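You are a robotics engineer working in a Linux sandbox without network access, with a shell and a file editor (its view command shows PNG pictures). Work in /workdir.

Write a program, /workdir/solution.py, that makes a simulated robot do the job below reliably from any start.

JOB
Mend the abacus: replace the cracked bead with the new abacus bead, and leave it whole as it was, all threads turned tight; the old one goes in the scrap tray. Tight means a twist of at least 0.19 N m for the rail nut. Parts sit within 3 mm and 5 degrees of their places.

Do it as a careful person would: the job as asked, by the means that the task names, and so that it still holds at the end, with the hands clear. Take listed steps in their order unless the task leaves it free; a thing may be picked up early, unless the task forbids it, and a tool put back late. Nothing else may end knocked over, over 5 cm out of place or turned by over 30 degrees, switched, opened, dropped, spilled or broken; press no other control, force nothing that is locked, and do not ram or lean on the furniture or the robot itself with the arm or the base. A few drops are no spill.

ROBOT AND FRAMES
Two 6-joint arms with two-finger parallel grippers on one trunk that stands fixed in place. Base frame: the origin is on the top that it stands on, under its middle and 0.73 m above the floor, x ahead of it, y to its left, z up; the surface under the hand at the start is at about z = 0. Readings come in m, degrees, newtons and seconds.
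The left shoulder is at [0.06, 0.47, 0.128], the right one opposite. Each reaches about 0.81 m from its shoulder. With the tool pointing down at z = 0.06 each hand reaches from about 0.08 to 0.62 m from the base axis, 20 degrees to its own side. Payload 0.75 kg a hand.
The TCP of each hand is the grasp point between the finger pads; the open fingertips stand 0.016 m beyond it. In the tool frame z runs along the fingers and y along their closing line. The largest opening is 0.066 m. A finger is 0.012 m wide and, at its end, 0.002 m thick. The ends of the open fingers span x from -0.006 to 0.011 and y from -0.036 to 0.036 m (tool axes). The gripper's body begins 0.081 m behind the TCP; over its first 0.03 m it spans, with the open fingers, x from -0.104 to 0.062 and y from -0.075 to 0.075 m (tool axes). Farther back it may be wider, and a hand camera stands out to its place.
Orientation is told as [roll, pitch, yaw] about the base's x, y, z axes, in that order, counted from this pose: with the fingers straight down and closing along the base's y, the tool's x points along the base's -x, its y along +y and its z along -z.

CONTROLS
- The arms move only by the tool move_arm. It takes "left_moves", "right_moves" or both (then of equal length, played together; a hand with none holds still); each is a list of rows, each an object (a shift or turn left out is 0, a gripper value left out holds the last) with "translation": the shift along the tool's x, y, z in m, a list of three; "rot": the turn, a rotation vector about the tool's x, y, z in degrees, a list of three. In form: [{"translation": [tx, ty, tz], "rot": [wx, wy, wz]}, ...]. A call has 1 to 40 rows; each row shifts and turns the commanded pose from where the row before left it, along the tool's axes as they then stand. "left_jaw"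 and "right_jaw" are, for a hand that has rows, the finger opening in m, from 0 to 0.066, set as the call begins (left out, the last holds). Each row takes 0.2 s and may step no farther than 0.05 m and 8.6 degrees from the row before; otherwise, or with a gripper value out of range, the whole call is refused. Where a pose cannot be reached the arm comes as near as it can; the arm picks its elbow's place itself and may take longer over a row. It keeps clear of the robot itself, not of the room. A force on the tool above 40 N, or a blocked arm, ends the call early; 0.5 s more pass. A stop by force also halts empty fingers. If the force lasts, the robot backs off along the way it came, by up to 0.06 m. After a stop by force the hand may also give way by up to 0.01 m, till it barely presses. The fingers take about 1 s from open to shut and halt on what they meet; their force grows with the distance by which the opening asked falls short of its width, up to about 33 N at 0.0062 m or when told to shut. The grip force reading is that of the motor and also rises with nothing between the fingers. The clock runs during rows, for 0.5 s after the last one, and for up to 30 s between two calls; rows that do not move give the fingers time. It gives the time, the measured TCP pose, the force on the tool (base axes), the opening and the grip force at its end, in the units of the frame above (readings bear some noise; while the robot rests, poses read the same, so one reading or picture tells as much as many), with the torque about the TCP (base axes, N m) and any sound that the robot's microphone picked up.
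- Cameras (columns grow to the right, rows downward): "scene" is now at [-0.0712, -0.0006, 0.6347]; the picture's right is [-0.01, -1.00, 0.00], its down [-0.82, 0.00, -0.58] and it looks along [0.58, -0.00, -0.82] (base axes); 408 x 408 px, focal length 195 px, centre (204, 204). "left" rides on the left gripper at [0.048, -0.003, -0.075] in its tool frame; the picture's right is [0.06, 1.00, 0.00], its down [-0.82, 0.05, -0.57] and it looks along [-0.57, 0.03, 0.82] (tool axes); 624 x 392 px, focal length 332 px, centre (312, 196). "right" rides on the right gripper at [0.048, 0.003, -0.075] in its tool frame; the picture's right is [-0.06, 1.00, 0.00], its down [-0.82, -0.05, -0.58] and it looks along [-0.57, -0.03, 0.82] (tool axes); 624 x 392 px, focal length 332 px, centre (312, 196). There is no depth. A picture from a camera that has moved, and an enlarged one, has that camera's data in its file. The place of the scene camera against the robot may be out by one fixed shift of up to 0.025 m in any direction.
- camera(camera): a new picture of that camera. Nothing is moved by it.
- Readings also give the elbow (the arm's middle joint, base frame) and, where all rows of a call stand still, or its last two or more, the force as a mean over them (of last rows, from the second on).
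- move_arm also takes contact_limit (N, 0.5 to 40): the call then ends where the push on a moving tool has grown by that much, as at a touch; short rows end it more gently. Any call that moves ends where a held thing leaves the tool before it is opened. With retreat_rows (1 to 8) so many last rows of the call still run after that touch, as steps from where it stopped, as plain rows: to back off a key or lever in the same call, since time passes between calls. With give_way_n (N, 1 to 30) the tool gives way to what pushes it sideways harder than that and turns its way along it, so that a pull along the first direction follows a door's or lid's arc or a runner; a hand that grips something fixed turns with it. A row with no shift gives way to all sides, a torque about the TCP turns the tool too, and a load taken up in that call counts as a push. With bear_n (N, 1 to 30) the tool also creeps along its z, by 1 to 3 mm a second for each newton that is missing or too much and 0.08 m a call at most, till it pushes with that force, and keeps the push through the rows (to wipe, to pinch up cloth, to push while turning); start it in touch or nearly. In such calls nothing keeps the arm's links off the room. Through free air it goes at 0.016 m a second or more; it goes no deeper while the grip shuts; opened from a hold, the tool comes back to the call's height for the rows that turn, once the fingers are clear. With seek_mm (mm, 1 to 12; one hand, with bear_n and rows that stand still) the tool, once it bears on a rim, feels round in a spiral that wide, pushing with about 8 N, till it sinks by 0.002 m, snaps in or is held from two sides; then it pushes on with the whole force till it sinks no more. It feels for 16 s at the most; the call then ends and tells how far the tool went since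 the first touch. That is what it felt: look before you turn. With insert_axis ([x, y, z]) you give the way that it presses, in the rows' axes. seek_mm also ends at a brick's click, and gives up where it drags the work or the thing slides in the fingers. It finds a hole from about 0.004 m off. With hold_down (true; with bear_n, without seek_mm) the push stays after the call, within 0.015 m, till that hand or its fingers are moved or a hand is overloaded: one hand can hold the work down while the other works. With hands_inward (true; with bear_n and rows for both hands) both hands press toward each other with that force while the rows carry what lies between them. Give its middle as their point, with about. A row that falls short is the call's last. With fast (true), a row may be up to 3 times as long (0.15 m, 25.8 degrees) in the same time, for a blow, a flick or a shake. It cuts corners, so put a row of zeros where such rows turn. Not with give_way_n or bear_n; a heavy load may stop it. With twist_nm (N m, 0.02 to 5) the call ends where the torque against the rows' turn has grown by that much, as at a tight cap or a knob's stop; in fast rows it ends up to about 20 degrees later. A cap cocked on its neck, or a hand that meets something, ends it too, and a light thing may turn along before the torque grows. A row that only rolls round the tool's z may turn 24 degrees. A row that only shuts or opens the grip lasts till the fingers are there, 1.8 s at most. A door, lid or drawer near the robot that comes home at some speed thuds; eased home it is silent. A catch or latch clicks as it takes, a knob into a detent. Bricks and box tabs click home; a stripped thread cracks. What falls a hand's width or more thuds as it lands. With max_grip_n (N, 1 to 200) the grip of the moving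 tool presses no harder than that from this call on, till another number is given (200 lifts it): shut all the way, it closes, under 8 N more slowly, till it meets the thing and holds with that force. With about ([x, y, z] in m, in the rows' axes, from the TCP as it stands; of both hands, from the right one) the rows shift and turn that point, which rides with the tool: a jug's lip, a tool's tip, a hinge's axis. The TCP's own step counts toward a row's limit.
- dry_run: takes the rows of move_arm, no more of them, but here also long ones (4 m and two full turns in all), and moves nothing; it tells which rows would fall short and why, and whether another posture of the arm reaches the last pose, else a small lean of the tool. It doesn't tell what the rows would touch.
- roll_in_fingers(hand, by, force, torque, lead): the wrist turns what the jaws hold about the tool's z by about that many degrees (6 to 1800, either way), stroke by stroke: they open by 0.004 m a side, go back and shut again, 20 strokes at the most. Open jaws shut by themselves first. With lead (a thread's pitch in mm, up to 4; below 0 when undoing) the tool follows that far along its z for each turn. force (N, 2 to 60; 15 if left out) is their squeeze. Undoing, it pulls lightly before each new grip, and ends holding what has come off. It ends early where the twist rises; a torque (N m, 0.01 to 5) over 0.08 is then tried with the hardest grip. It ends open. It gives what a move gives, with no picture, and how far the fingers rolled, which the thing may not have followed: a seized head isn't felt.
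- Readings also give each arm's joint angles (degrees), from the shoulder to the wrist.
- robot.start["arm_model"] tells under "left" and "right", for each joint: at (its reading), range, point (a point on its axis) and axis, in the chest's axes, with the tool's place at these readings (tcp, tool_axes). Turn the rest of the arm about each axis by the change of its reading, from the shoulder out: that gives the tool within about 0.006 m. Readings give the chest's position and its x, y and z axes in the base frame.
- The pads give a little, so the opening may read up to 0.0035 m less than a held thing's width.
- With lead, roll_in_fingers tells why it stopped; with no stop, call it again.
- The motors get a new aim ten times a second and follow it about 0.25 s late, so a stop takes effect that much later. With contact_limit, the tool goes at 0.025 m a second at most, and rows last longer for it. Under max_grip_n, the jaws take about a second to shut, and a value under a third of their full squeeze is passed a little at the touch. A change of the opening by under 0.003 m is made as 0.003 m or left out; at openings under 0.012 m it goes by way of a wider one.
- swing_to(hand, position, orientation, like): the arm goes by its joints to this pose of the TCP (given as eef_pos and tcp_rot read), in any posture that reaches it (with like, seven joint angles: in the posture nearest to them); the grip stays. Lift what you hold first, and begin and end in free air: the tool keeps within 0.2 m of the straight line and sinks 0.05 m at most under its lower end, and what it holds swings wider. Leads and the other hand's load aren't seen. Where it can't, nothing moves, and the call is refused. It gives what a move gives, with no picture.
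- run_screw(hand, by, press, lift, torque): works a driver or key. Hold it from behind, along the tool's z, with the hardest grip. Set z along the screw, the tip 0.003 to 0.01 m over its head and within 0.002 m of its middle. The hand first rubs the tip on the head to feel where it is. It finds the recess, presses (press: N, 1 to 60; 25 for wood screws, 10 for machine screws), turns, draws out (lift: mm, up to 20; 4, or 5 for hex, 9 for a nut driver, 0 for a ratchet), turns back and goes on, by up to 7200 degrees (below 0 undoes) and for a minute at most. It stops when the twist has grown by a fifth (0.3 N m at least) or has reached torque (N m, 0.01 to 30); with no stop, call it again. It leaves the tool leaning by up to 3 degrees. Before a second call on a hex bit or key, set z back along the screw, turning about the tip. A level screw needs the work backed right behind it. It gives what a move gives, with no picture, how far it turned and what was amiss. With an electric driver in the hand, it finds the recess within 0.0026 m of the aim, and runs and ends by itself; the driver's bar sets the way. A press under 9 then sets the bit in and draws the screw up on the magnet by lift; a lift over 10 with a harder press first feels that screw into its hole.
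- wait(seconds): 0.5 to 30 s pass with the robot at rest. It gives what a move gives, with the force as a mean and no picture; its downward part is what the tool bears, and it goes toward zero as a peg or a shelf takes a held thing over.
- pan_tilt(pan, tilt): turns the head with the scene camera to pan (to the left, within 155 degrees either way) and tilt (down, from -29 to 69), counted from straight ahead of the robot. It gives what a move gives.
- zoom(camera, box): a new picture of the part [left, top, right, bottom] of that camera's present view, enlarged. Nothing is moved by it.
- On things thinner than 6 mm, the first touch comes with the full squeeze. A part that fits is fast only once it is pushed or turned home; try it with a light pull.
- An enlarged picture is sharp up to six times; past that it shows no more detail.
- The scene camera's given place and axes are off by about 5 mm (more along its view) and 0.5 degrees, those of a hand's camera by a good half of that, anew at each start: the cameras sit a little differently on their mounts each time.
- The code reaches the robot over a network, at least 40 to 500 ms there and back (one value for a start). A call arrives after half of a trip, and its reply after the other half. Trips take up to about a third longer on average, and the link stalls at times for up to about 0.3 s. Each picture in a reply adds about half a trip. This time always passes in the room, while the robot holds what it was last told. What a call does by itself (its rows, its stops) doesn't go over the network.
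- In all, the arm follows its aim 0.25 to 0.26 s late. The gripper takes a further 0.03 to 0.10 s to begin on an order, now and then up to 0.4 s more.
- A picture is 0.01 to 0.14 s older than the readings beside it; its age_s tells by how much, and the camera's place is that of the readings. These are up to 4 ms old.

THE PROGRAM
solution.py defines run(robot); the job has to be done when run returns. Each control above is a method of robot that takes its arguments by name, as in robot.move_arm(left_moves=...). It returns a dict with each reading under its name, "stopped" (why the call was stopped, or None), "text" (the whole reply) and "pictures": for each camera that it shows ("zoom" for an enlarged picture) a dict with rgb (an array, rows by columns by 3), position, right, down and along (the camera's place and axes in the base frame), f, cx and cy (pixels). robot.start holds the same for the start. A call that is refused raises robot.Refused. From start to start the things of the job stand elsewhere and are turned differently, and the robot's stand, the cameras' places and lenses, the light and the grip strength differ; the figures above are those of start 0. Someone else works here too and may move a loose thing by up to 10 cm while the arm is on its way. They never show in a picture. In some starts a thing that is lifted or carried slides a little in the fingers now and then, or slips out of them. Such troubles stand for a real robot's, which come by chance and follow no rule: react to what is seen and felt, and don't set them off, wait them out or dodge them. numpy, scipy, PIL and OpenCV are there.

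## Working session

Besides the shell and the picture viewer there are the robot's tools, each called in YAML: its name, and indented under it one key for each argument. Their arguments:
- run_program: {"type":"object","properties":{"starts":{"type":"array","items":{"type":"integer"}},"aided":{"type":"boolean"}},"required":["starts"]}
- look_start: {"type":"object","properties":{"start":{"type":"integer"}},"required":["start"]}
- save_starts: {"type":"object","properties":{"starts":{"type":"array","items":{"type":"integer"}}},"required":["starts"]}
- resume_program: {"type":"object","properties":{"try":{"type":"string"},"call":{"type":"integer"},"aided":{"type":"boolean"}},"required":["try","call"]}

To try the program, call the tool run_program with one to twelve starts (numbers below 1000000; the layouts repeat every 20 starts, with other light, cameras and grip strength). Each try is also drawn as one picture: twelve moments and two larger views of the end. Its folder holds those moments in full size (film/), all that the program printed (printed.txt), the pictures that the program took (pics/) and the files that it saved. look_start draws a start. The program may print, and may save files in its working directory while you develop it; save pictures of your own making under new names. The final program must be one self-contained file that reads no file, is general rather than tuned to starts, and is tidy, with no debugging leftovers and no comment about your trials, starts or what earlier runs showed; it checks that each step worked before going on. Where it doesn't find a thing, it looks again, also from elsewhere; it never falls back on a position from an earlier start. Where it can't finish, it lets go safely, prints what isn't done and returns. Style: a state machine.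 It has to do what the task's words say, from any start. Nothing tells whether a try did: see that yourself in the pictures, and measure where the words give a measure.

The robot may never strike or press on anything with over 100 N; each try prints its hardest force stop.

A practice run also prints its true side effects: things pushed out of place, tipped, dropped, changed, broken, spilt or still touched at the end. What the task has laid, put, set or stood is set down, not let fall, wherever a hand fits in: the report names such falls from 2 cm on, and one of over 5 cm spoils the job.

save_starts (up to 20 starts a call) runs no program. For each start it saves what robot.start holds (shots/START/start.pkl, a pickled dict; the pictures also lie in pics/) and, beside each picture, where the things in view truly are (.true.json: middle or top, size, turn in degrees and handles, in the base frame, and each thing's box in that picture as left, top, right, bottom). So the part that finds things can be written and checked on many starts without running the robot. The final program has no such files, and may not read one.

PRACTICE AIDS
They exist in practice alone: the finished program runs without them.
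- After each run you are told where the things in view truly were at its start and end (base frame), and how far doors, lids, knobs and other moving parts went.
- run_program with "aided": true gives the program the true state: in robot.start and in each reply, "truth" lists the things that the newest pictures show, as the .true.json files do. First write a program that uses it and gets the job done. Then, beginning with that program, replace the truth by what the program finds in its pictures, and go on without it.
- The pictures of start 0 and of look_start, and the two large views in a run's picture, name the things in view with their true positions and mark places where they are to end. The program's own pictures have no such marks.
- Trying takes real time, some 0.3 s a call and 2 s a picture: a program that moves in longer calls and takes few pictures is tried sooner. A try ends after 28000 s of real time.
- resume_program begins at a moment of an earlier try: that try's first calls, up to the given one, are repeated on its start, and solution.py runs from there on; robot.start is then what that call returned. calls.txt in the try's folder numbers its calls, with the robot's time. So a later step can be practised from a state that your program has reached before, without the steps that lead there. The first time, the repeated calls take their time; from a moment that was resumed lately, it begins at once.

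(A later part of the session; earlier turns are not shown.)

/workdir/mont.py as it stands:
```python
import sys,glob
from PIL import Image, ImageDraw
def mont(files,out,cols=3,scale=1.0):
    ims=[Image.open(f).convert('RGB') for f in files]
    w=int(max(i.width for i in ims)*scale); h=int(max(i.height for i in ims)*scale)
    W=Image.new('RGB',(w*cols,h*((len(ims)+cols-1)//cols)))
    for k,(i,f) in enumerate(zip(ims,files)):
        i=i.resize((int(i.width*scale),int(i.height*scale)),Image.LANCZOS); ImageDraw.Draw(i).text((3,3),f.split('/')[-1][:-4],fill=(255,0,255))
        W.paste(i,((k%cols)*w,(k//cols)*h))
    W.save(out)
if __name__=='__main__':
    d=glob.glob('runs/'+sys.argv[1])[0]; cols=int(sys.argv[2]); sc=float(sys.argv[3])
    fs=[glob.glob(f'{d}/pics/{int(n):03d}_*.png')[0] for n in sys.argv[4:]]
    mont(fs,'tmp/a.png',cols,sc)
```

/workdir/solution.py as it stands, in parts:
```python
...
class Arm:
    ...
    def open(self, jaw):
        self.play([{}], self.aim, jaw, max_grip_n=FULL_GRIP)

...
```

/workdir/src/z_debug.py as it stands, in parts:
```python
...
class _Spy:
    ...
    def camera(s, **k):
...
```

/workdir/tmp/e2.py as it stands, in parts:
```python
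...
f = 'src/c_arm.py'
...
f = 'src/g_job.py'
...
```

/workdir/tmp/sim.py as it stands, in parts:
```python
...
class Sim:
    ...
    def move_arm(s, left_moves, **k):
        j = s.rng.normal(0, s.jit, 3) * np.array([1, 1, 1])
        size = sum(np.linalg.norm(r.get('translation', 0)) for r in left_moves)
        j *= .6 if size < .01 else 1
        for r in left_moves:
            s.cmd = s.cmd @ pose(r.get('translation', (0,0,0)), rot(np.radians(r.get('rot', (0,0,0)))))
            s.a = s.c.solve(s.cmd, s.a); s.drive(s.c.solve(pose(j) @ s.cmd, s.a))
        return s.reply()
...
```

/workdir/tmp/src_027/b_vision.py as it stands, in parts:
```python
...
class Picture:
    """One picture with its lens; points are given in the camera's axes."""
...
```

View /workdir/tmp/a.png

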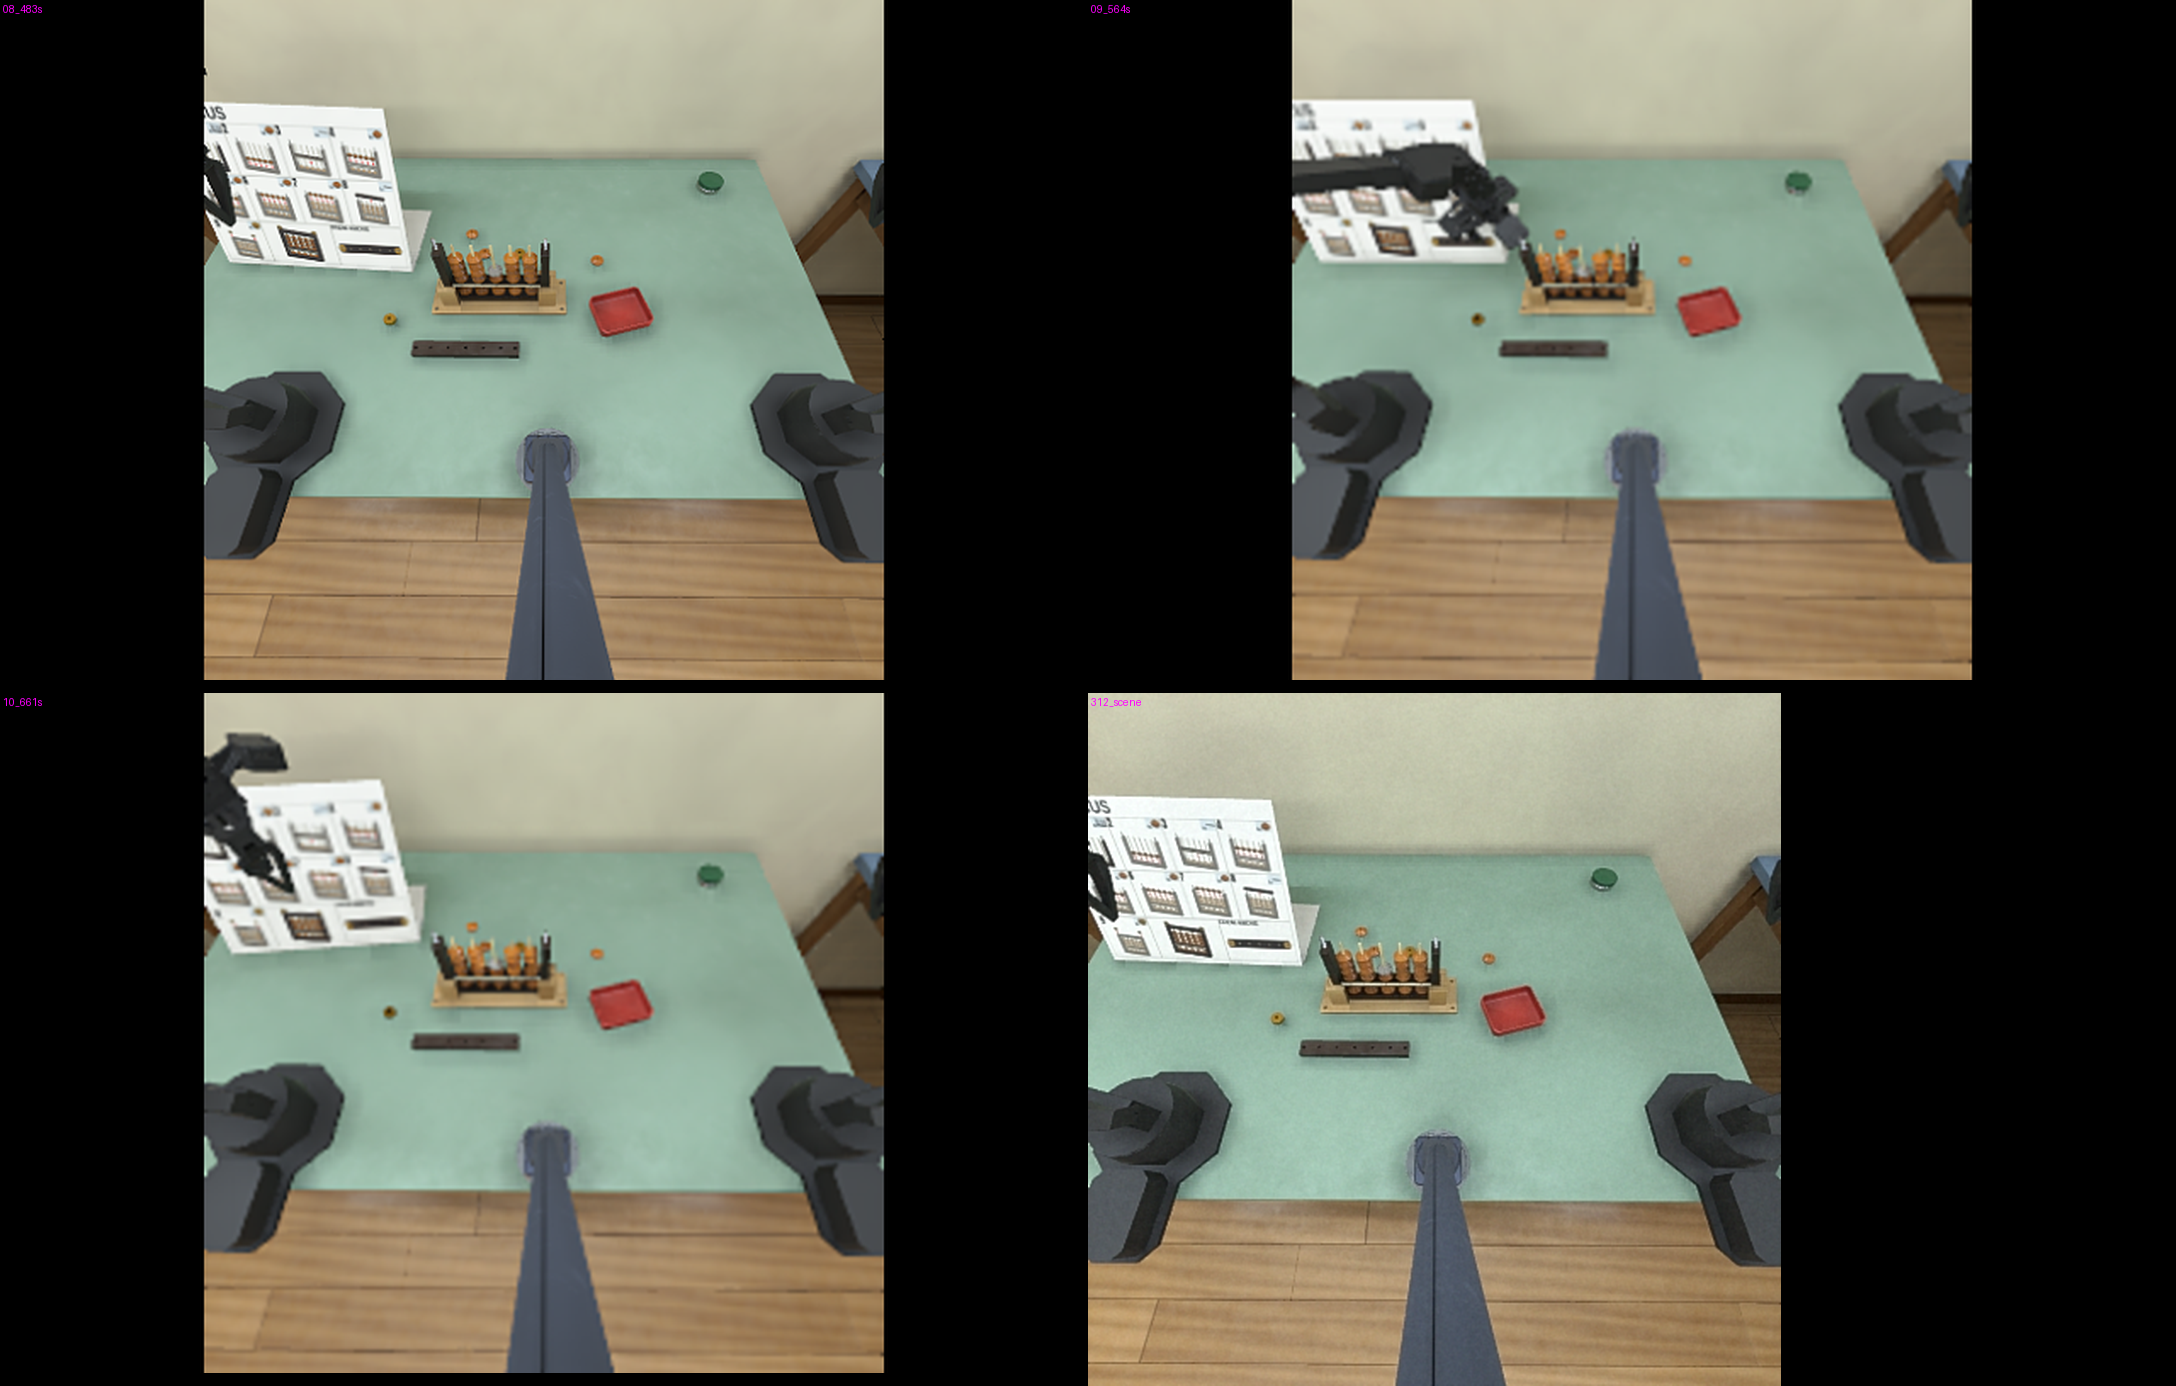

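```bash
cd /workdir; grep -n "class Picture" -A48 src/b_vision.py | cut -d- -f2- ; cat > tmp/room127.py <<'E'
import sys, json, glob; sys.path.insert(0,'.')
import numpy as np, cv2
from PIL import Image
import solution as S
def load(f):
    j=json.load(open(f.replace('.png','.json'))); j['rgb']=np.array(Image.open(f).convert('RGB')); return S.Picture(j)
if __name__=='__main__':
    out=[]
    for n in ('290_left','301_left','310_left','319_left','308_left','299_left'):
        p=load(f'runs/027_start127/pics/{n}.png')
        im=p.rgb.astype(np.uint8).copy(); im[p.green>.5]=(im[p.green>.5]*.4+[0,150,0]).astype(np.uint8)
        Image.fromarray(im).save(f'tmp/g_{n}.png'); out.append(f'tmp/g_{n}.png')
    from mont import mont; mont(out,'tmp/a.png',3,.8)
E
python3 tmp/room127.py
```

```text
148:class Picture:
    """One picture with its lens; points are given in the camera's axes."""

    def __init__(self, shot, table=None):
        self.rgb = shot['rgb'].astype(np.float32)
        self.f, self.centre = shot['f'], np.array([shot['cx'], shot['cy']]) - .5
        U, _, V = np.linalg.svd(np.array([shot['right'], shot['down'], shot['along']]).T)
        self.told = pose(shot['position'], U @ V)
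        self.size = np.array(self.rgb.shape[1::-1])
        self.blind = np.zeros(self.rgb.shape[:2], np.uint8)
        self.table = self.table_colour() if table is None else table
        logs = np.log((cv2.GaussianBlur(self.rgb, (0, 0), 1) + 6) / (self.table + 6)).astype(np.float32)
        self.light, self.red, self.blue = logs[..., 1], logs[..., 0] - logs[..., 1], logs[..., 2] - logs[..., 1]
        self.green = step(.11 - self.red, .02) * step(self.light + 1, .1)
        self.scarlet = step(self.red - .65, .05) * step(self.blue + .15, .04) * step(self.light + self.red + .7, .1)
        warm = step(self.red - self.blue - .52, .06) * step(self.light + self.red + 1, .1) * step(-self.blue - .1, .04)
        other = (1 - self.green) * (1 - warm)
        dark = other * (1 - self.scarlet) * step(-.3 - self.light, .1)
        self.kinds = np.dstack([self.green + .6 * (other - dark), dark, warm, 0 * warm + .5, other * (1 - self.scarlet)])

    def table_colour(self):
        c = self.rgb[::4, ::4].reshape(-1, 3) + 1
        c = c[c[:, 1] > 60]
        red = np.log(c[:, 0] / c[:, 1])
        return np.median(c[red < np.percentile(red, 5) + .06], 0)

    def pixels(self, X):
        return self.f * X[..., :2] / np.maximum(X[..., 2:], 1e-3) + self.centre

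    def rays(self, u):
        u = np.asarray(u, float)
        return unit(np.concatenate([(u - self.centre) / self.f, np.ones_like(u[..., :1])], -1))

    def shows(self, u, margin=3):
        inside = ((u > margin) & (u < self.size - 1 - margin)).all(-1)
        k = np.clip(u, 0, self.size - 1).astype(int)
        return inside & (self.blind[k[..., 1], k[..., 0]] == 0)

    def colours(self, u):
        u = np.asarray(u, np.float32)
        return cv2.remap(self.rgb, u[..., 0], u[..., 1], cv2.INTER_LINEAR, borderMode=cv2.BORDER_REPLICATE)

    def hide_fingers(self, mount, width):
        (_, a1), (b0, b1), (_, c1) = FINGER_EDGES
        for side in (-1, 1):
            corners = np.array([a1, b0, b1, c1, c1 + (0, 0, -.015), (0, .09, -.06), (.03, .09, -.045), (.024, .02, -.036)])
            u = self.pixels(apply(inv(mount), (corners + (0, width / 2, 0)) * (1, side, 1)))
            cv2.fillPoly(self.blind, [np.round(u).astype(np.int32)], 1)
        self.blind = cv2.dilate(self.blind, np.ones((3, 3), np.uint8), iterations=int(self.f / 332 * 2 + 3))
```

View /workdir/tmp/a.png

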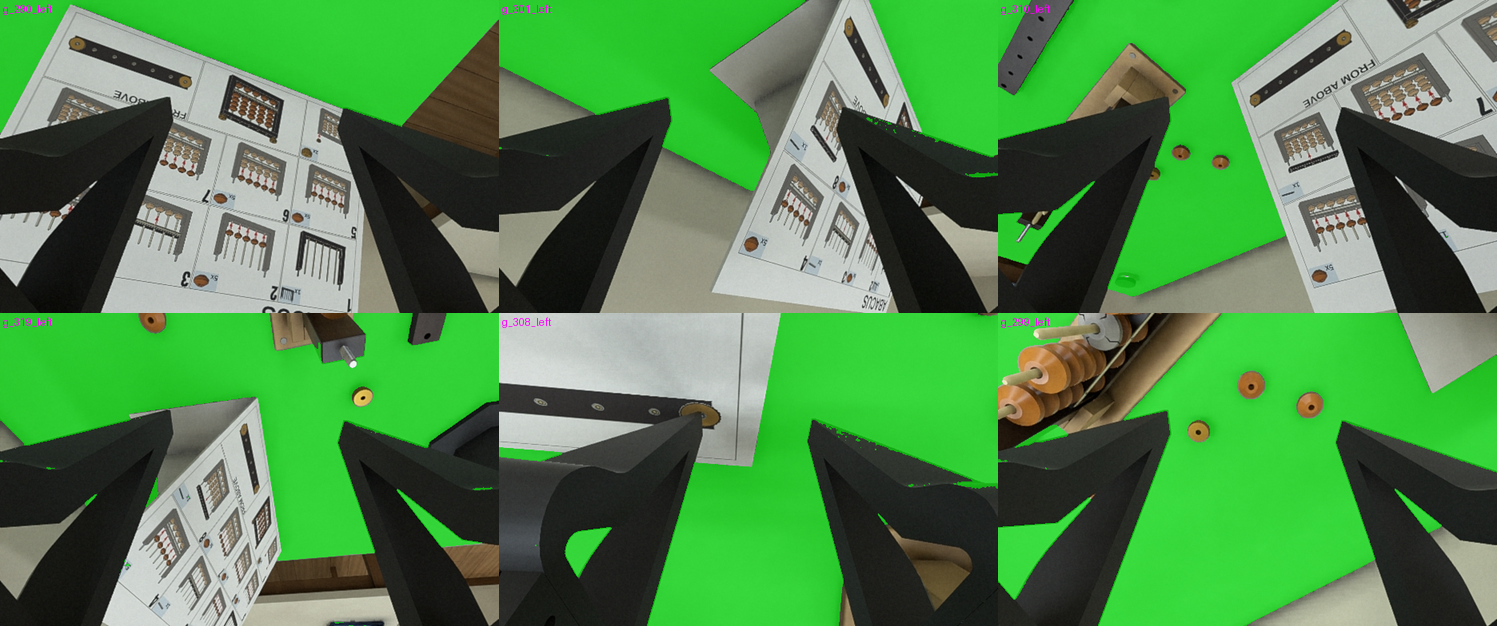

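```bash
cd /workdir; python3 - <<'E'
from mont import mont
ns=['186','195','197','199','215','217','219','227','236','239','244','249','251','256','258','261','551','553','556','563']
mont([f'runs/027_start126/pics/{n}_left.png' for n in ns],'tmp/a.png',4,.62)
E
awk '$1>=150 && $1<=240' runs/027_start126/calls.txt | awk '{printf "%s:%s:%s ", $1,$2,substr($4,1,4)}'
```

```text
150:271.1:move 151:272.8:move 152:274.9:move 153:276.6:move 154:279.6:move 155:279.9:came 156:281.5:move 157:282.7:wait 158:283.9:wait 159:285.4:move 160:287.0:move 161:287.9:swin 162:289.6:move 163:289.9:came 164:295.7:move 165:296.1:came 166:298.2:move 167:298.4:came 168:299.9:move 169:300.8:move 170:301.8:move 171:303.6:move 172:305.5:move 173:307.3:move 174:309.5:move 175:310.7:wait 176:311.9:wait 177:313.3:move 178:314.8:move 179:315.8:swin 180:317.2:move 181:317.5:came 182:323.1:move 183:323.4:came 184:325.4:move 185:325.6:came 186:327.2:move 187:328.1:move 188:329.9:move 189:331.8:move 190:333.6:move 191:336.6:move 192:336.9:came 193:338.4:move 194:341.6:move 195:342.8:wait 196:344.1:wait 197:345.7:move 198:347.2:move 199:348.2:swin 200:349.9:move 201:350.2:came 202:355.3:move 203:355.5:came 204:356.6:move 205:357.6:move 206:358.6:move 207:360.1:move 208:360.4:came 209:361.5:move 210:362.5:move 211:364.3:move 212:366.4:move 213:366.7:came 214:371.5:move 215:371.8:came 216:374.3:move 217:376.4:move 218:377.9:move 219:378.1:came 220:382.8:move 221:383.1:came 222:384.4:move 223:386.4:move 224:386.7:came 225:387.9:move 226:388.9:move 227:389.9:move 228:391.7:move 229:394.5:move 230:394.7:came 231:400.2:move 232:400.4:came 233:402.8:move 234:405.2:move 235:406.7:move 236:407.0:came 237:412.4:move 238:412.7:came 239:414.1:move 240:415.1:move 
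```

View /workdir/tmp/a.png

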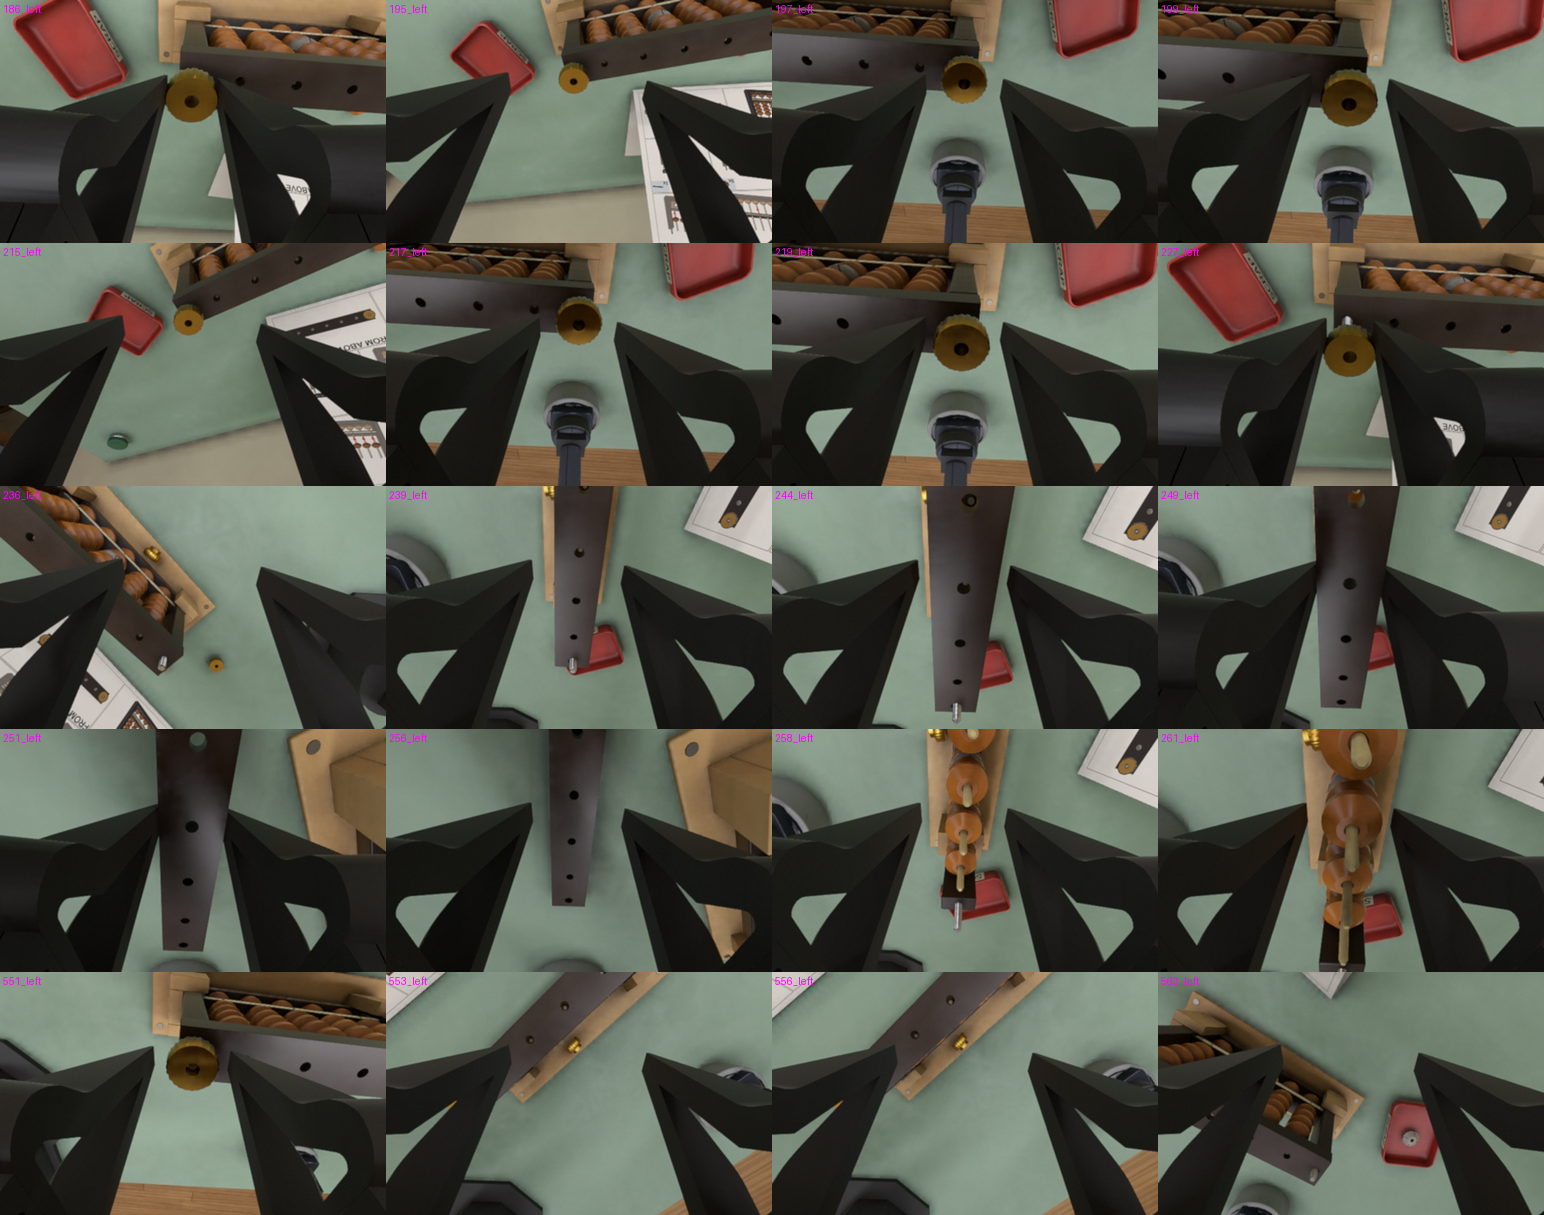

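```bash
cd /workdir; cat > solution.py <<'E'
def run(robot):
    def show(r):
        t = r.get('truth') or []
        t = t.get('things', []) if isinstance(t, dict) else t
        print([(x['name'], x.get('centre'), x.get('tilt')) for x in t if any(k in x['name'] for k in ('nut', 'rail', 'frame'))], r.get('left_eef_pos'), r.get('left_width'), r.get('left_force'))
    show(robot.camera(camera='left')); show(robot.camera(camera='scene')); show(robot.wait(seconds=.5))
E
```

```text
(no output)
```

resume_program:
  try: "027_start126"
  call: 154
  aided: true

```text
start 126: the program ran to its end; ended at 282 s after 3 calls; force stops 0; side effects: none; picture: runs/028_start126/film.png
truly, at the start (base frame, m): abacus beam middle [0.238, 0.1, 0.059], turned -90.0 degrees; abacus rail middle [0.238, 0.1, 0.156], turned -90.0 degrees; rail nut middle [0.238, 0.196, 0.17], turned -90.0 degrees; rail nut middle [0.238, 0.004, 0.17], turned -90.0 degrees; soroban scrap top [0.274, -0.142, 0.004], turned -155.0 degrees; leaflet middle [0.499, 0.278, 0.133], turned -98.0 degrees; abacus frame middle [0.238, 0.1, 0.091], turned -90.0 degrees; scrap tray middle [0.274, -0.142, 0.013], turned -155.0 degrees
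truly, at the end (base frame, m): abacus bead middle [0.237, 0.168, 0.033], turned -90.0 degrees; abacus bead middle [0.238, 0.134, 0.033], turned -90.0 degrees; abacus bead middle [0.238, 0.099, 0.033], turned -90.0 degrees; abacus bead middle [0.238, 0.065, 0.033], turned -90.0 degrees; abacus bead middle [0.238, 0.031, 0.033], turned -90.0 degrees; abacus beam middle [0.238, 0.099, 0.059], turned -90.0 degrees; abacus bead middle [0.237, 0.167, 0.074], turned -90.0 degrees; abacus bead middle [0.237, 0.167, 0.091], turned -90.0 degrees; abacus bead middle [0.237, 0.167, 0.108], turned -90.0 degrees; abacus bead middle [0.237, 0.167, 0.125], turned -90.0 degrees; abacus bead middle [0.237, 0.133, 0.074], turned -90.0 degrees; abacus bead middle [0.238, 0.133, 0.091], turned -90.0 degrees; abacus bead middle [0.238, 0.133, 0.108], turned -90.0 degrees; abacus bead middle [0.238, 0.133, 0.125], turned -90.0 degrees; abacus bead middle [0.238, 0.099, 0.074], turned -90.0 degrees; abacus bead middle [0.328, 0.257, 0.009], turned 106.0 degrees
[] None None None
[] None None None
[] [0.2382, 0.0027, 0.2008] 0.0 [-1.4, 5.2, -1.5]
```

```bash
cd /workdir; cat > solution.py <<'E'
def run(robot):
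    def show(r):
        t = r.get('truth') or []
        t = t.get('things', []) if isinstance(t, dict) else t
        print([(x['name'][-4:], x.get('centre'), x.get('tilt')) for x in t if any(k in x['name'] for k in ('nut', 'rail'))], r.get('left_eef_pos'), r.get('left_width'), r.get('left_force'), r.get('stopped'))
    show(robot.start); show(robot.wait(seconds=.5)); robot.camera(camera='left')
    for k in range(7):
        show(robot.move_arm(left_moves=[{'translation': [0, 0, -.003]}, {}, {}])); robot.camera(camera='left')
E
```

```text
(no output)
```

resume_program:
  try: "027_start126"
  call: 153
  aided: true

```text
start 126: the program ran to its end; ended at 290 s after 16 calls; force stops 0; side effects: soroban nut1 is still touched; picture: runs/029_start126/film.png
truly, at the start (base frame, m): abacus beam middle [0.238, 0.1, 0.059], turned -90.0 degrees; abacus rail middle [0.238, 0.1, 0.156], turned -90.0 degrees; rail nut middle [0.238, 0.196, 0.17], turned -90.0 degrees; rail nut middle [0.238, 0.004, 0.17], turned -90.0 degrees; soroban scrap top [0.274, -0.142, 0.004], turned -155.0 degrees; leaflet middle [0.499, 0.278, 0.133], turned -98.0 degrees; abacus frame middle [0.238, 0.1, 0.091], turned -90.0 degrees; scrap tray middle [0.274, -0.142, 0.013], turned -155.0 degrees
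truly, at the end (base frame, m): abacus bead middle [0.238, 0.031, 0.033], turned -90.0 degrees; abacus beam middle [0.238, 0.099, 0.059], turned -90.0 degrees; abacus bead middle [0.238, 0.167, 0.125], turned -90.0 degrees; abacus bead middle [0.238, 0.133, 0.125], turned -90.0 degrees; abacus bead middle [0.238, 0.099, 0.125], turned -90.0 degrees; abacus bead middle [0.238, 0.065, 0.125], turned -90.0 degrees; abacus bead middle [0.238, 0.031, 0.074], turned -90.0 degrees; abacus bead middle [0.238, 0.031, 0.091], turned -90.0 degrees; abacus bead middle [0.238, 0.031, 0.108], turned -90.0 degrees; abacus bead middle [0.238, 0.031, 0.125], turned -90.0 degrees; abacus rail middle [0.238, 0.099, 0.156], turned -90.0 degrees; rail nut middle [0.258, 0.319, 0.008], turned 19.0 degrees; rail nut middle [0.236, 0.005, 0.191], turned 99.0 degrees; soroban scrap top [0.274, -0.142, 0.004], turned -155.0 degrees; abacus frame middle [0.238, 0.1, 0.091], turned -90.0 degrees; scrap tray middle [0.274, -0.142, 0.013], turned -155.0 degrees
[('rail', [0.237, 0.099, 0.156], 0), (' nut', [0.258, 0.319, 0.008], 0), (' nut', [0.237, 0.004, 0.177], 1)] [0.2382, 0.003, 0.1881] 0.0228 [0.1, 1.6, 0.0] None
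[('rail', [0.237, 0.099, 0.156], 0), (' nut', [0.258, 0.319, 0.008], 0), (' nut', [0.237, 0.004, 0.177], 1)] [0.2382, 0.003, 0.1882] 0.0228 [0.0, 2.9, -0.6] None
[('rail', [0.237, 0.099, 0.156], 0), (' nut', [0.258, 0.319, 0.008], 0), (' nut', [0.237, 0.004, 0.177], 1)] [0.2382, 0.0032, 0.1883] 0.0228 [0.2, 2.2, -0.7] None
[('rail', [0.238, 0.099, 0.156], 0), (' nut', [0.258, 0.319, 0.008], 0), (' nut', [0.236, 0.005, 0.182], 1)] [0.2378, 0.0043, 0.1932] 0.0228 [-1.4, 3.3, -1.9] None
[('rail', [0.238, 0.099, 0.156], 0), (' nut', [0.258, 0.319, 0.008], 0), (' nut', [0.236, 0.005, 0.185], 1)] [0.2377, 0.0042, 0.1966] 0.0228 [-1.3, 4.7, -2.5] None
[('rail', [0.238, 0.099, 0.156], 0), (' nut', [0.258, 0.319, 0.008], 0), (' nut', [0.237, 0.005, 0.178], 16)] [0.2375, 0.0045, 0.1981] 0.0224 [-2.4, 4.7, -1.7] None
[('rail', [0.238, 0.099, 0.156], 0), (' nut', [0.258, 0.319, 0.008], 0), (' nut', [0.236, 0.005, 0.181], 16)] [0.2372, 0.0049, 0.2013] 0.0224 [-1.3, 4.4, -2.7] None
[('rail', [0.238, 0.099, 0.156], 0), (' nut', [0.258, 0.319, 0.008], 0), (' nut', [0.236, 0.005, 0.187], 16)] [0.2369, 0.0049, 0.2071] 0.0224 [-1.7, 5.3, -2.6] None
[('rail', [0.238, 0.099, 0.156], 0), (' nut', [0.258, 0.319, 0.008], 0), (' nut', [0.236, 0.005, 0.191], 16)] [0.237, 0.0045, 0.2109] 0.0224 [-1.7, 6.3, -3.1] None
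```

```bash
cd /workdir; ./build.sh; python3 - <<'E'
import pickle,glob
f=sorted(glob.glob('shots/*/start.pkl'))[0]; s=pickle.load(open(f,'rb'))
print(f, s['arm_model']['left']['range'], s['arm_model']['right']['range'])
E
ls tmp/*.py; cat src/x_drop.py | head -60; sed -n 140,184p src/e_eyes.py
```

```text
shots/0/start.pkl [[-175.0, 175.0], [-104.0, 70.0], [0.0, 0.0], [2.0, 178.0], [-175.0, 175.0], [-105.0, 126.0], [-175.0, 175.0]] [[-175.0, 175.0], [-104.0, 70.0], [0.0, 0.0], [2.0, 178.0], [-175.0, 175.0], [-105.0, 126.0], [-175.0, 175.0]]
tmp/b_old.py
tmp/ba.py
tmp/bl.py
tmp/c.py
tmp/chk.py
tmp/cls.py
tmp/col.py
tmp/cover.py
tmp/crop.py
tmp/d2.py
tmp/det.py
tmp/dims.py
tmp/e1.py
tmp/e2.py
tmp/e22.py
tmp/e22b.py
tmp/e22c.py
tmp/e23.py
tmp/e23b.py
tmp/ed.py
tmp/err.py
tmp/f.py
tmp/fing.py
tmp/fing2.py
tmp/fp.py
tmp/fr.py
tmp/jit.py
tmp/k.py
tmp/kp.py
tmp/lie.py
tmp/lie2.py
tmp/lie3.py
tmp/nm.py
tmp/nutp.py
tmp/plan.py
tmp/plan2.py
tmp/prof.py
tmp/reach.py
tmp/ride.py
tmp/ride2.py
tmp/rise.py
tmp/rise2.py
tmp/room127.py
tmp/set.py
tmp/sim.py
tmp/sim2.py
tmp/sim3.py
tmp/t1.py
tmp/t2.py
tmp/t3.py


class Trial(Job):
    """Development only: every part is let fall once on its way off and once on its way back."""
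    def __init__(self, robot):
        super().__init__(robot)
        self.dropped = set(); self.rng = np.random.default_rng(int(abs(robot.start['left_eef_pos'][0]) * 1e4) + 7)

    def travel(self, T, jaw=None):
        arm = self.arm; part = arm.load
        key = part and (id(part), self.cracked.where == 'tray')
        if part and key not in self.dropped and not self.trouble:
            self.dropped.add(key); self.stops -= 1
            way = self.plan.route(arm, T)
            k = 0 if self.rng.random() < .2 or len(way) < 5 else self.rng.integers(1, len(way) - 2)
            if k: arm.follow(way[:k])
            LOG('DROP', part.name, k, len(way), _mm((arm.T @ arm.hold)[:3, 3]).round(), 'abacus axes', _mm((inv(self.belief.abacus) @ arm.T @ arm.hold)[:3, 3]).round())
            arm.load = None
            arm.follow(way[k:k + 2] if k else [arm.T], part.width + .012)
            arm.load = part
            arm.shut()
            raise Stopped('dropped')
        super().travel(T, jaw)

    def fail(self, trouble):
        part = self.part
        LOG('FAIL', trouble, part and (part.where, part.T is not None and _mm(part.T[:3, 3]), part.tilt)); print('FAIL %.0f' % _D['t'], trouble)
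        if part and part.where in ('lost', 'lying') and part.kind != 'rail' and self.stops < 30:
            part.where = 'tray' if part is self.cracked else 'gone'
            self.assembly = [p for p in self.assembly if p is not part]
            return self.choose
        return super().fail(trouble)

    def screw_on(self):
        self.part.where = 'abacus'; self.arm.line(raised(self.arm.T, .03))
        return self.choose

    def check(self):
        return self.finish


def run(robot):
    _D['log'] = open('log.txt', 'w'); _D['job'] = job = Trial(_Spy(robot)); _D['cap'] = 1600
    try: job.run()
    except Exception: LOG(traceback.format_exc()); print(traceback.format_exc()[-500:])
    finally: _save()
    print('t %.0f drops %d stops %d' % (_D['t'], len(job.dropped), job.stops))
                return False
            belief.learn(H, -fit.offset, 40 * np.linalg.inv(fit.information) + np.diag(np.repeat([.001, .003], 3) ** 2))
            H = belief.against_abacus(arm)
        fit = self.fit_frame(arm, pic, 1.5 * belief.doubt(H) + floor, without)
        if fit:
            belief.learn(H, -fit.offset, 6 * np.linalg.inv(fit.information) + np.diag(np.repeat([.0002, .001], 3) ** 2))
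        return fit is not None

    def redness(self, arm, pic):
        """How red each bead over the beam looks, where it can be seen."""
        u = np.stack(np.meshgrid(*(np.arange(0, n, 4) for n in pic.size)), -1).reshape(-1, 2)
        u = u[pic.shows(u)]
        eye = inv(self.belief.abacus) @ arm.eye
        rays = pic.rays(u) @ eye[:3, :3].T
        depth, material = self.frame().cast(eye[:3, 3], rays)
        u, X = u[material == BEAD], eye[:3, 3] + rays[material == BEAD] * depth[material == BEAD, None]
        places = np.c_[np.round(X[:, 0] / ROD_GAP), np.floor((X[:, 2] - BEAM_Z) / BEAD_H)]
        samples = {place: pic.red[u[:, 1], u[:, 0]][(places == place).all(1)] for place in self.beads}
        return {place: np.median(red) for place, red in samples.items() if len(red) >= 6}

    # single parts in a hand's camera
    def fit_part(self, arm, pic, part, guesses, spread, enough=1.6):
        """The part's pose in the tool's axes, from the first guess that fits well enough or else from the best, or None."""
        abacus = inv(arm.eye) @ self.belief.abacus
        others = [(self.stand, abacus), (self.frame(part), abacus)] + self.loose_bodies(arm, part)
        best, most = None, 0
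        for guess in guesses:
            fit = Fit(pic, part.shape, inv(arm.mount) @ guess, spread(guess) if callable(spread) else spread, others, MIDDLE).search().refine()
            score = fit.share + fit.likeness() if fit.share > .55 and fit.count > 20 else 0
            if score > 1.17 and score + .002 * fit.count > most:
                best, most = arm.mount @ fit.T, score + .002 * fit.count
            if score > enough:
                break
        return best

    def gauge(self, arm, pic):
        """Measure how the load lies in the fingers, where it may have slid or swung; True if it was seen."""
        down, turn = -arm.T[2, :3], .015 if arm.load.kind == 'rail' else 1e-4
        swung = [arm.hold @ pose(MIDDLE, rot((0, tilt, 0))) @ pose(-MIDDLE) for tilt in (-.3, .3)]
        hold = self.fit_part(arm, pic, arm.load, [arm.hold], [.002, .0007, .002, .015, .06, turn])
        if hold is None:
            hold = self.fit_part(arm, pic, arm.load, [pose(.009 * down) @ arm.hold, arm.hold] + swung, [.004, .0007, .004, .015, .15, turn])
        if hold is not None:
            arm.hold = hold
        return hold is not None
```

```bash
cd /workdir; cat src/x_dry.py; grep -l "dry_run" runs/*/solution.py | head; for d in $(grep -l "dry_run" runs/*/solution.py | tail -2); do cut -c1-260 $(dirname $d)/printed.txt | head -30; done; cat tmp/cover.py | head -50
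```

```text
def run(robot):
    job = Job(robot); arm = job.arms[0]; arm.set_aim(); other = job.arms[1]; other.set_aim()
    other.follow(other.route(job.rest_pose(other), .32)); arm.follow(arm.route(job.rest_pose(arm), .32))
    out = open('dry.txt', 'w'); now = arm.chain.forward(arm.aim)[0]
    for pitch in (0, .7):
        for y in (.25, .2, .15, .1, .05, 0, -.05):
            line = ''
            for x in (-.02, .02, .05, .08, .1, .12, .14, .16, .18, .2):
                T = grasp_pose((0, 0, 0), 0, pitch); w = arm.chain.wrist_at(T); T = pose((x - w[0], y - w[1], .03)) @ T
                d = gap(inv(now) @ T, np.eye(4))
                try: r = robot.dry_run(left_moves=[{'translation': d[:3].tolist(), 'rot': np.degrees(d[3:]).tolist()}])['text']
                except robot.Refused as e: r = 'REFUSED ' + str(e)
                out.write('%s %s %s az %.0f %s\n' % (pitch, x, y, np.degrees(arm.chain.azimuth(np.array([x, y, 0]))), r.replace('\n', ' | ')[:500]))
runs/003_start0/solution.py
runs/007_start0/solution.py
runs/008_start0/solution.py
runs/008_start14/solution.py
runs/008_start4/solution.py
runs/009_start10/solution.py
runs/009_start12/solution.py
runs/009_start13/solution.py
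runs/009_start14/solution.py
runs/009_start18/solution.py
start [336.5   5.8 185.2] [57.5, 42.0] [33.9, 4.7, 102.9, -119.1] [-0.3, -0.3, -0.6] 
null [336.5   5.9 185.1] [57.5, 42.0] [33.9, 4.7, 102.9, -119.1] [-0.4, -1.0, 0.9] 
null [336.6   5.9 185.1] [57.5, 42.0] [33.9, 4.7, 102.9, -119.1] [1.5, -2.4, 0.4] 
up [336.    8.1 206.3] [57.5, 44.1] [25.7, 4.7, 108.7, -119.2] [-3.5, 5.4, -2.5] 
null [336.1   8.  206.3] [57.5, 44.2] [25.6, 4.7, 108.8, -119.2] [-3.8, 5.7, -1.7] 
shut [336.4   7.8 206.4] [57.5, 45.2] [23.7, 4.7, 110.0, -119.0] [-3.5, 6.0, -1.7] 
open [336.5   7.2 196.2] [57.5, 45.0] [26.2, 4.7, 108.5, -119.0] [-1.2, 2.0, -2.0] 
undo [337.5   7.8 206.4] [57.4, 44.9] [24.3, 4.6, 109.5, -59.4] [0.7, -0.6, 1.5] 
undo [337.4   7.  204.1] [57.4, 45.2] [24.1, 4.9, 109.5, 0.2] [1.8, -3.2, 2.1] 
undo [337.8   7.  202. ] [57.4, 45.3] [24.3, 4.8, 109.4, 60.4] [1.9, -4.1, 1.2] 
undo [337.6   7.8 202.5] [57.4, 45.2] [24.5, 4.7, 109.4, 120.5] [-1.9, 4.2, -1.2] 
back [338.    6.7 202.4] [57.4, 45.7] [23.5, 4.9, 109.8, 61.4] [2.0, -3.6, 0.4] 
back [338.5   7.1 202.2] [57.3, 45.6] [23.6, 4.7, 109.7, 1.7] [2.5, -3.9, 1.2] 
back [338.    7.5 196.4] [57.3, 45.6] [24.8, 4.7, 109.3, -58.3] [-0.8, 1.2, -1.3] 
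back [337.8   8.4 204.2] [57.3, 45.0] [24.5, 4.6, 109.5, -118.6] [-2.2, 4.7, -2.1] 
undo [337.5   9.  204.6] [57.3, 45.0] [24.4, 4.6, 109.7, -59.7] [-3.2, 4.3, -2.0] 
undo [337.4   8.3 201.2] [57.3, 45.1] [24.8, 4.8, 109.4, 0.5] [-2.7, 2.5, -1.2] 
undo [337.5   8.3 205.5] [57.3, 45.1] [24.1, 4.8, 109.8, 60.7] [-3.0, 3.9, -2.3] 
undo [337.6   7.9 203.3] [57.3, 45.1] [24.4, 4.9, 109.5, 120.6] [-2.1, 2.9, -1.9] 
back [337.7   7.5 200. ] [57.3, 45.3] [24.7, 4.9, 109.4, 61.6] [-1.1, 2.4, -1.6] 
back [338.5   7.1 202.7] [57.3, 45.6] [23.5, 4.8, 109.8, 1.5] [2.0, -4.2, -0.2] 
back [338.9   7.3 198.7] [57.3, 45.5] [24.6, 4.6, 109.3, -58.4] [0.2, 0.3, -1.1] 
back [339.    6.8 197.6] [57.3, 45.5] [24.9, 4.6, 108.9, -118.4] [1.8, -2.1, 0.6] 
every row is in reach
exec(open('tmp/t2.py').read())
class R:
    class Refused(Exception): pass
    def __init__(s, n): s.start = pickle.load(open(f'shots/{n}/start.pkl','rb'))
ims = []
for n, c in [(0,(.338,.1)),(3,(.188,.15)),(4,(.288,0)),(12,(.238,.05))]:
    job = Job(R(n)); job.belief.x[:3] = *c, -np.pi/2
    eyes, plan = job.eyes, job.plan; layers = job.room.layers(np.zeros(XY.shape[:2], bool))
    part = eyes.nuts[0]
    grips = np.array([raised(level((0,0), yaw) @ inv(part.hold(p)), .001+.004*abs(np.sin(p))) for yaw in YAWS for p in np.r_[np.radians(np.arange(-30,31,10)), PITCH]])
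    xs, ys = np.arange(-.2,.2,.008), np.arange(-.24,.24,.008); M = np.zeros((len(xs), len(ys), 3), np.uint8)
    for i, dx in enumerate(xs):
        for j, dy in enumerate(ys):
            xy = np.add(c, (dx, dy)); fl = eyes.floor(xy); under = cells(xy)
            if abs(dx) < .028 and abs(dy) < .13: M[i,j] = 90; continue
            if abs(dx) > .12 and abs(dy) > .2 or (abs(dx) > .1 and (i+j) % 2): continue
            L = [(fl - .006 if away[under] == 0 and h < fl + .025 else h, away) for h, away in layers]
            tools = level(xy, 0, fl) @ grips; lvl = 0
            for arm in job.arms:
                cl = job.room.clearance(arm, tools, L, .039) > .002
                fa, bend, roll = arm.chain.wrist_angles(tools)
                base = (np.linalg.norm(arm.overreach(tools), axis=-1) < .001)
                lvl = max(lvl, 4*(cl & arm.reaches(tools)).any(), 3*(cl & base & (bend>.3) & (bend<2.1) & (np.abs(roll)<TWIST) & (fa<1.9)).any(), 2*(cl & base).any(), 1*cl.any())
            M[i,j] = [(255,0,255),(255,0,0),(255,140,0),(255,255,0),(0,200,0)][lvl]
    ims.append(cv2.resize(M[::-1,::-1], None, fx=8, fy=8, interpolation=cv2.INTER_NEAREST))
tile(ims, 2)
```

```bash
cd /workdir; f=$(ls runs/*/dry.txt | tail -1); echo $f; cut -c1-210 $f | awk '$1==0.7 && ($3==0.1 || $3==0.15)'; cut -c1-210 $f | awk '$1==0 && ($3==0.1)'
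```

```text
runs/016_start3/dry.txt
0.7 -0.02 0.15 az -104 left hand would fall short: row 1 (row 1: the arm would meet the robot's body; short by 0.204 m and 21.0 degrees; no clear posture reaches the last pose from here)
0.7 0.02 0.15 az -97 left hand would fall short: row 1 (row 1: the arm would meet the robot's body; short by 0.168 m and 17.0 degrees; no clear posture reaches the last pose from here)
0.7 0.05 0.15 az -92 left hand would fall short: row 1 (row 1: the arm would meet the robot's body; short by 0.137 m and 15.0 degrees; no clear posture reaches the last pose from here; it does with the tool tur
0.7 0.08 0.15 az -86 left hand would fall short: row 1 (row 1: the arm would meet the robot's body; short by 0.103 m and 12.0 degrees; no clear posture reaches the last pose from here; it does with the tool tur
0.7 0.1 0.15 az -83 left hand would fall short: row 1 (row 1: the arm would meet the robot's body; short by 0.071 m and 7.0 degrees; no clear posture reaches the last pose from here; it does with the tool turne
0.7 0.12 0.15 az -79 left hand would fall short: row 1 (row 1: the arm would meet the robot's body; short by 0.035 m and 4.0 degrees; no clear posture reaches the last pose from here; it does with the tool turn
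0.7 0.14 0.15 az -76 every row is in reach
0.7 0.16 0.15 az -73 every row is in reach
0.7 0.18 0.15 az -69 every row is in reach
0.7 0.2 0.15 az -66 every row is in reach
0.7 -0.02 0.1 az -102 left hand would fall short: row 1 (row 1: the arm would meet the robot's body; short by 0.228 m and 21.0 degrees; no clear posture reaches the last pose from here)
0.7 0.02 0.1 az -96 left hand would fall short: row 1 (row 1: the arm would meet the robot's body; short by 0.193 m and 18.0 degrees; no clear posture reaches the last pose from here)
0.7 0.05 0.1 az -92 left hand would fall short: row 1 (row 1: the arm would meet the robot's body; short by 0.163 m and 16.0 degrees; no clear posture reaches the last pose from here)
0.7 0.08 0.1 az -87 left hand would fall short: row 1 (row 1: the arm would meet the robot's body; short by 0.127 m and 13.0 degrees; no clear posture reaches the last pose from here; it does with the tool turn
0.7 0.1 0.1 az -84 left hand would fall short: row 1 (row 1: the arm would meet the robot's body; short by 0.097 m and 10.0 degrees; no clear posture reaches the last pose from here; it does with the tool turne
0.7 0.12 0.1 az -81 left hand would fall short: row 1 (row 1: the arm would meet the robot's body; short by 0.061 m and 6.0 degrees; no clear posture reaches the last pose from here; it does with the tool turne
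0.7 0.14 0.1 az -78 left hand would fall short: row 1 (row 1: the arm would meet the robot's body; short by 0.018 m and 2.0 degrees; no clear posture reaches the last pose from here; it does with the tool turne
0.7 0.16 0.1 az -75 every row is in reach
0.7 0.18 0.1 az -72 every row is in reach
0.7 0.2 0.1 az -69 every row is in reach
0 -0.02 0.1 az -102 left hand would fall short: row 1 (row 1: the arm would meet the robot's body; short by 0.251 m and 9.0 degrees; no clear posture reaches the last pose from here)
0 0.02 0.1 az -96 left hand would fall short: row 1 (row 1: the arm would meet the robot's body; short by 0.207 m and 7.0 degrees; no clear posture reaches the last pose from here)
0 0.05 0.1 az -92 left hand would fall short: row 1 (row 1: the arm would meet the robot's body; short by 0.171 m and 6.0 degrees; no clear posture reaches the last pose from here; it does with the tool turned 
0 0.08 0.1 az -87 left hand would fall short: row 1 (row 1: the arm would meet the robot's body; short by 0.129 m and 4.0 degrees; no clear posture reaches the last pose from here; it does with the tool turned 
0 0.1 0.1 az -84 left hand would fall short: row 1 (row 1: the arm would meet the robot's body; short by 0.097 m and 3.0 degrees; no clear posture reaches the last pose from here; it does with the tool turned b
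0 0.12 0.1 az -81 left hand would fall short: row 1 (row 1: the arm would meet the robot's body; short by 0.059 m and 3.0 degrees; no clear posture reaches the last pose from here; it does with the tool turned 
0 0.14 0.1 az -78 left hand would fall short: row 1 (row 1: the arm would meet the robot's body; short by 0.015 m and 1.0 degrees; no clear posture reaches the last pose from here; it does with the tool turned 
0 0.16 0.1 az -75 every row is in reach
0 0.18 0.1 az -72 every row is in reach
0 0.2 0.1 az -69 every row is in reach
```

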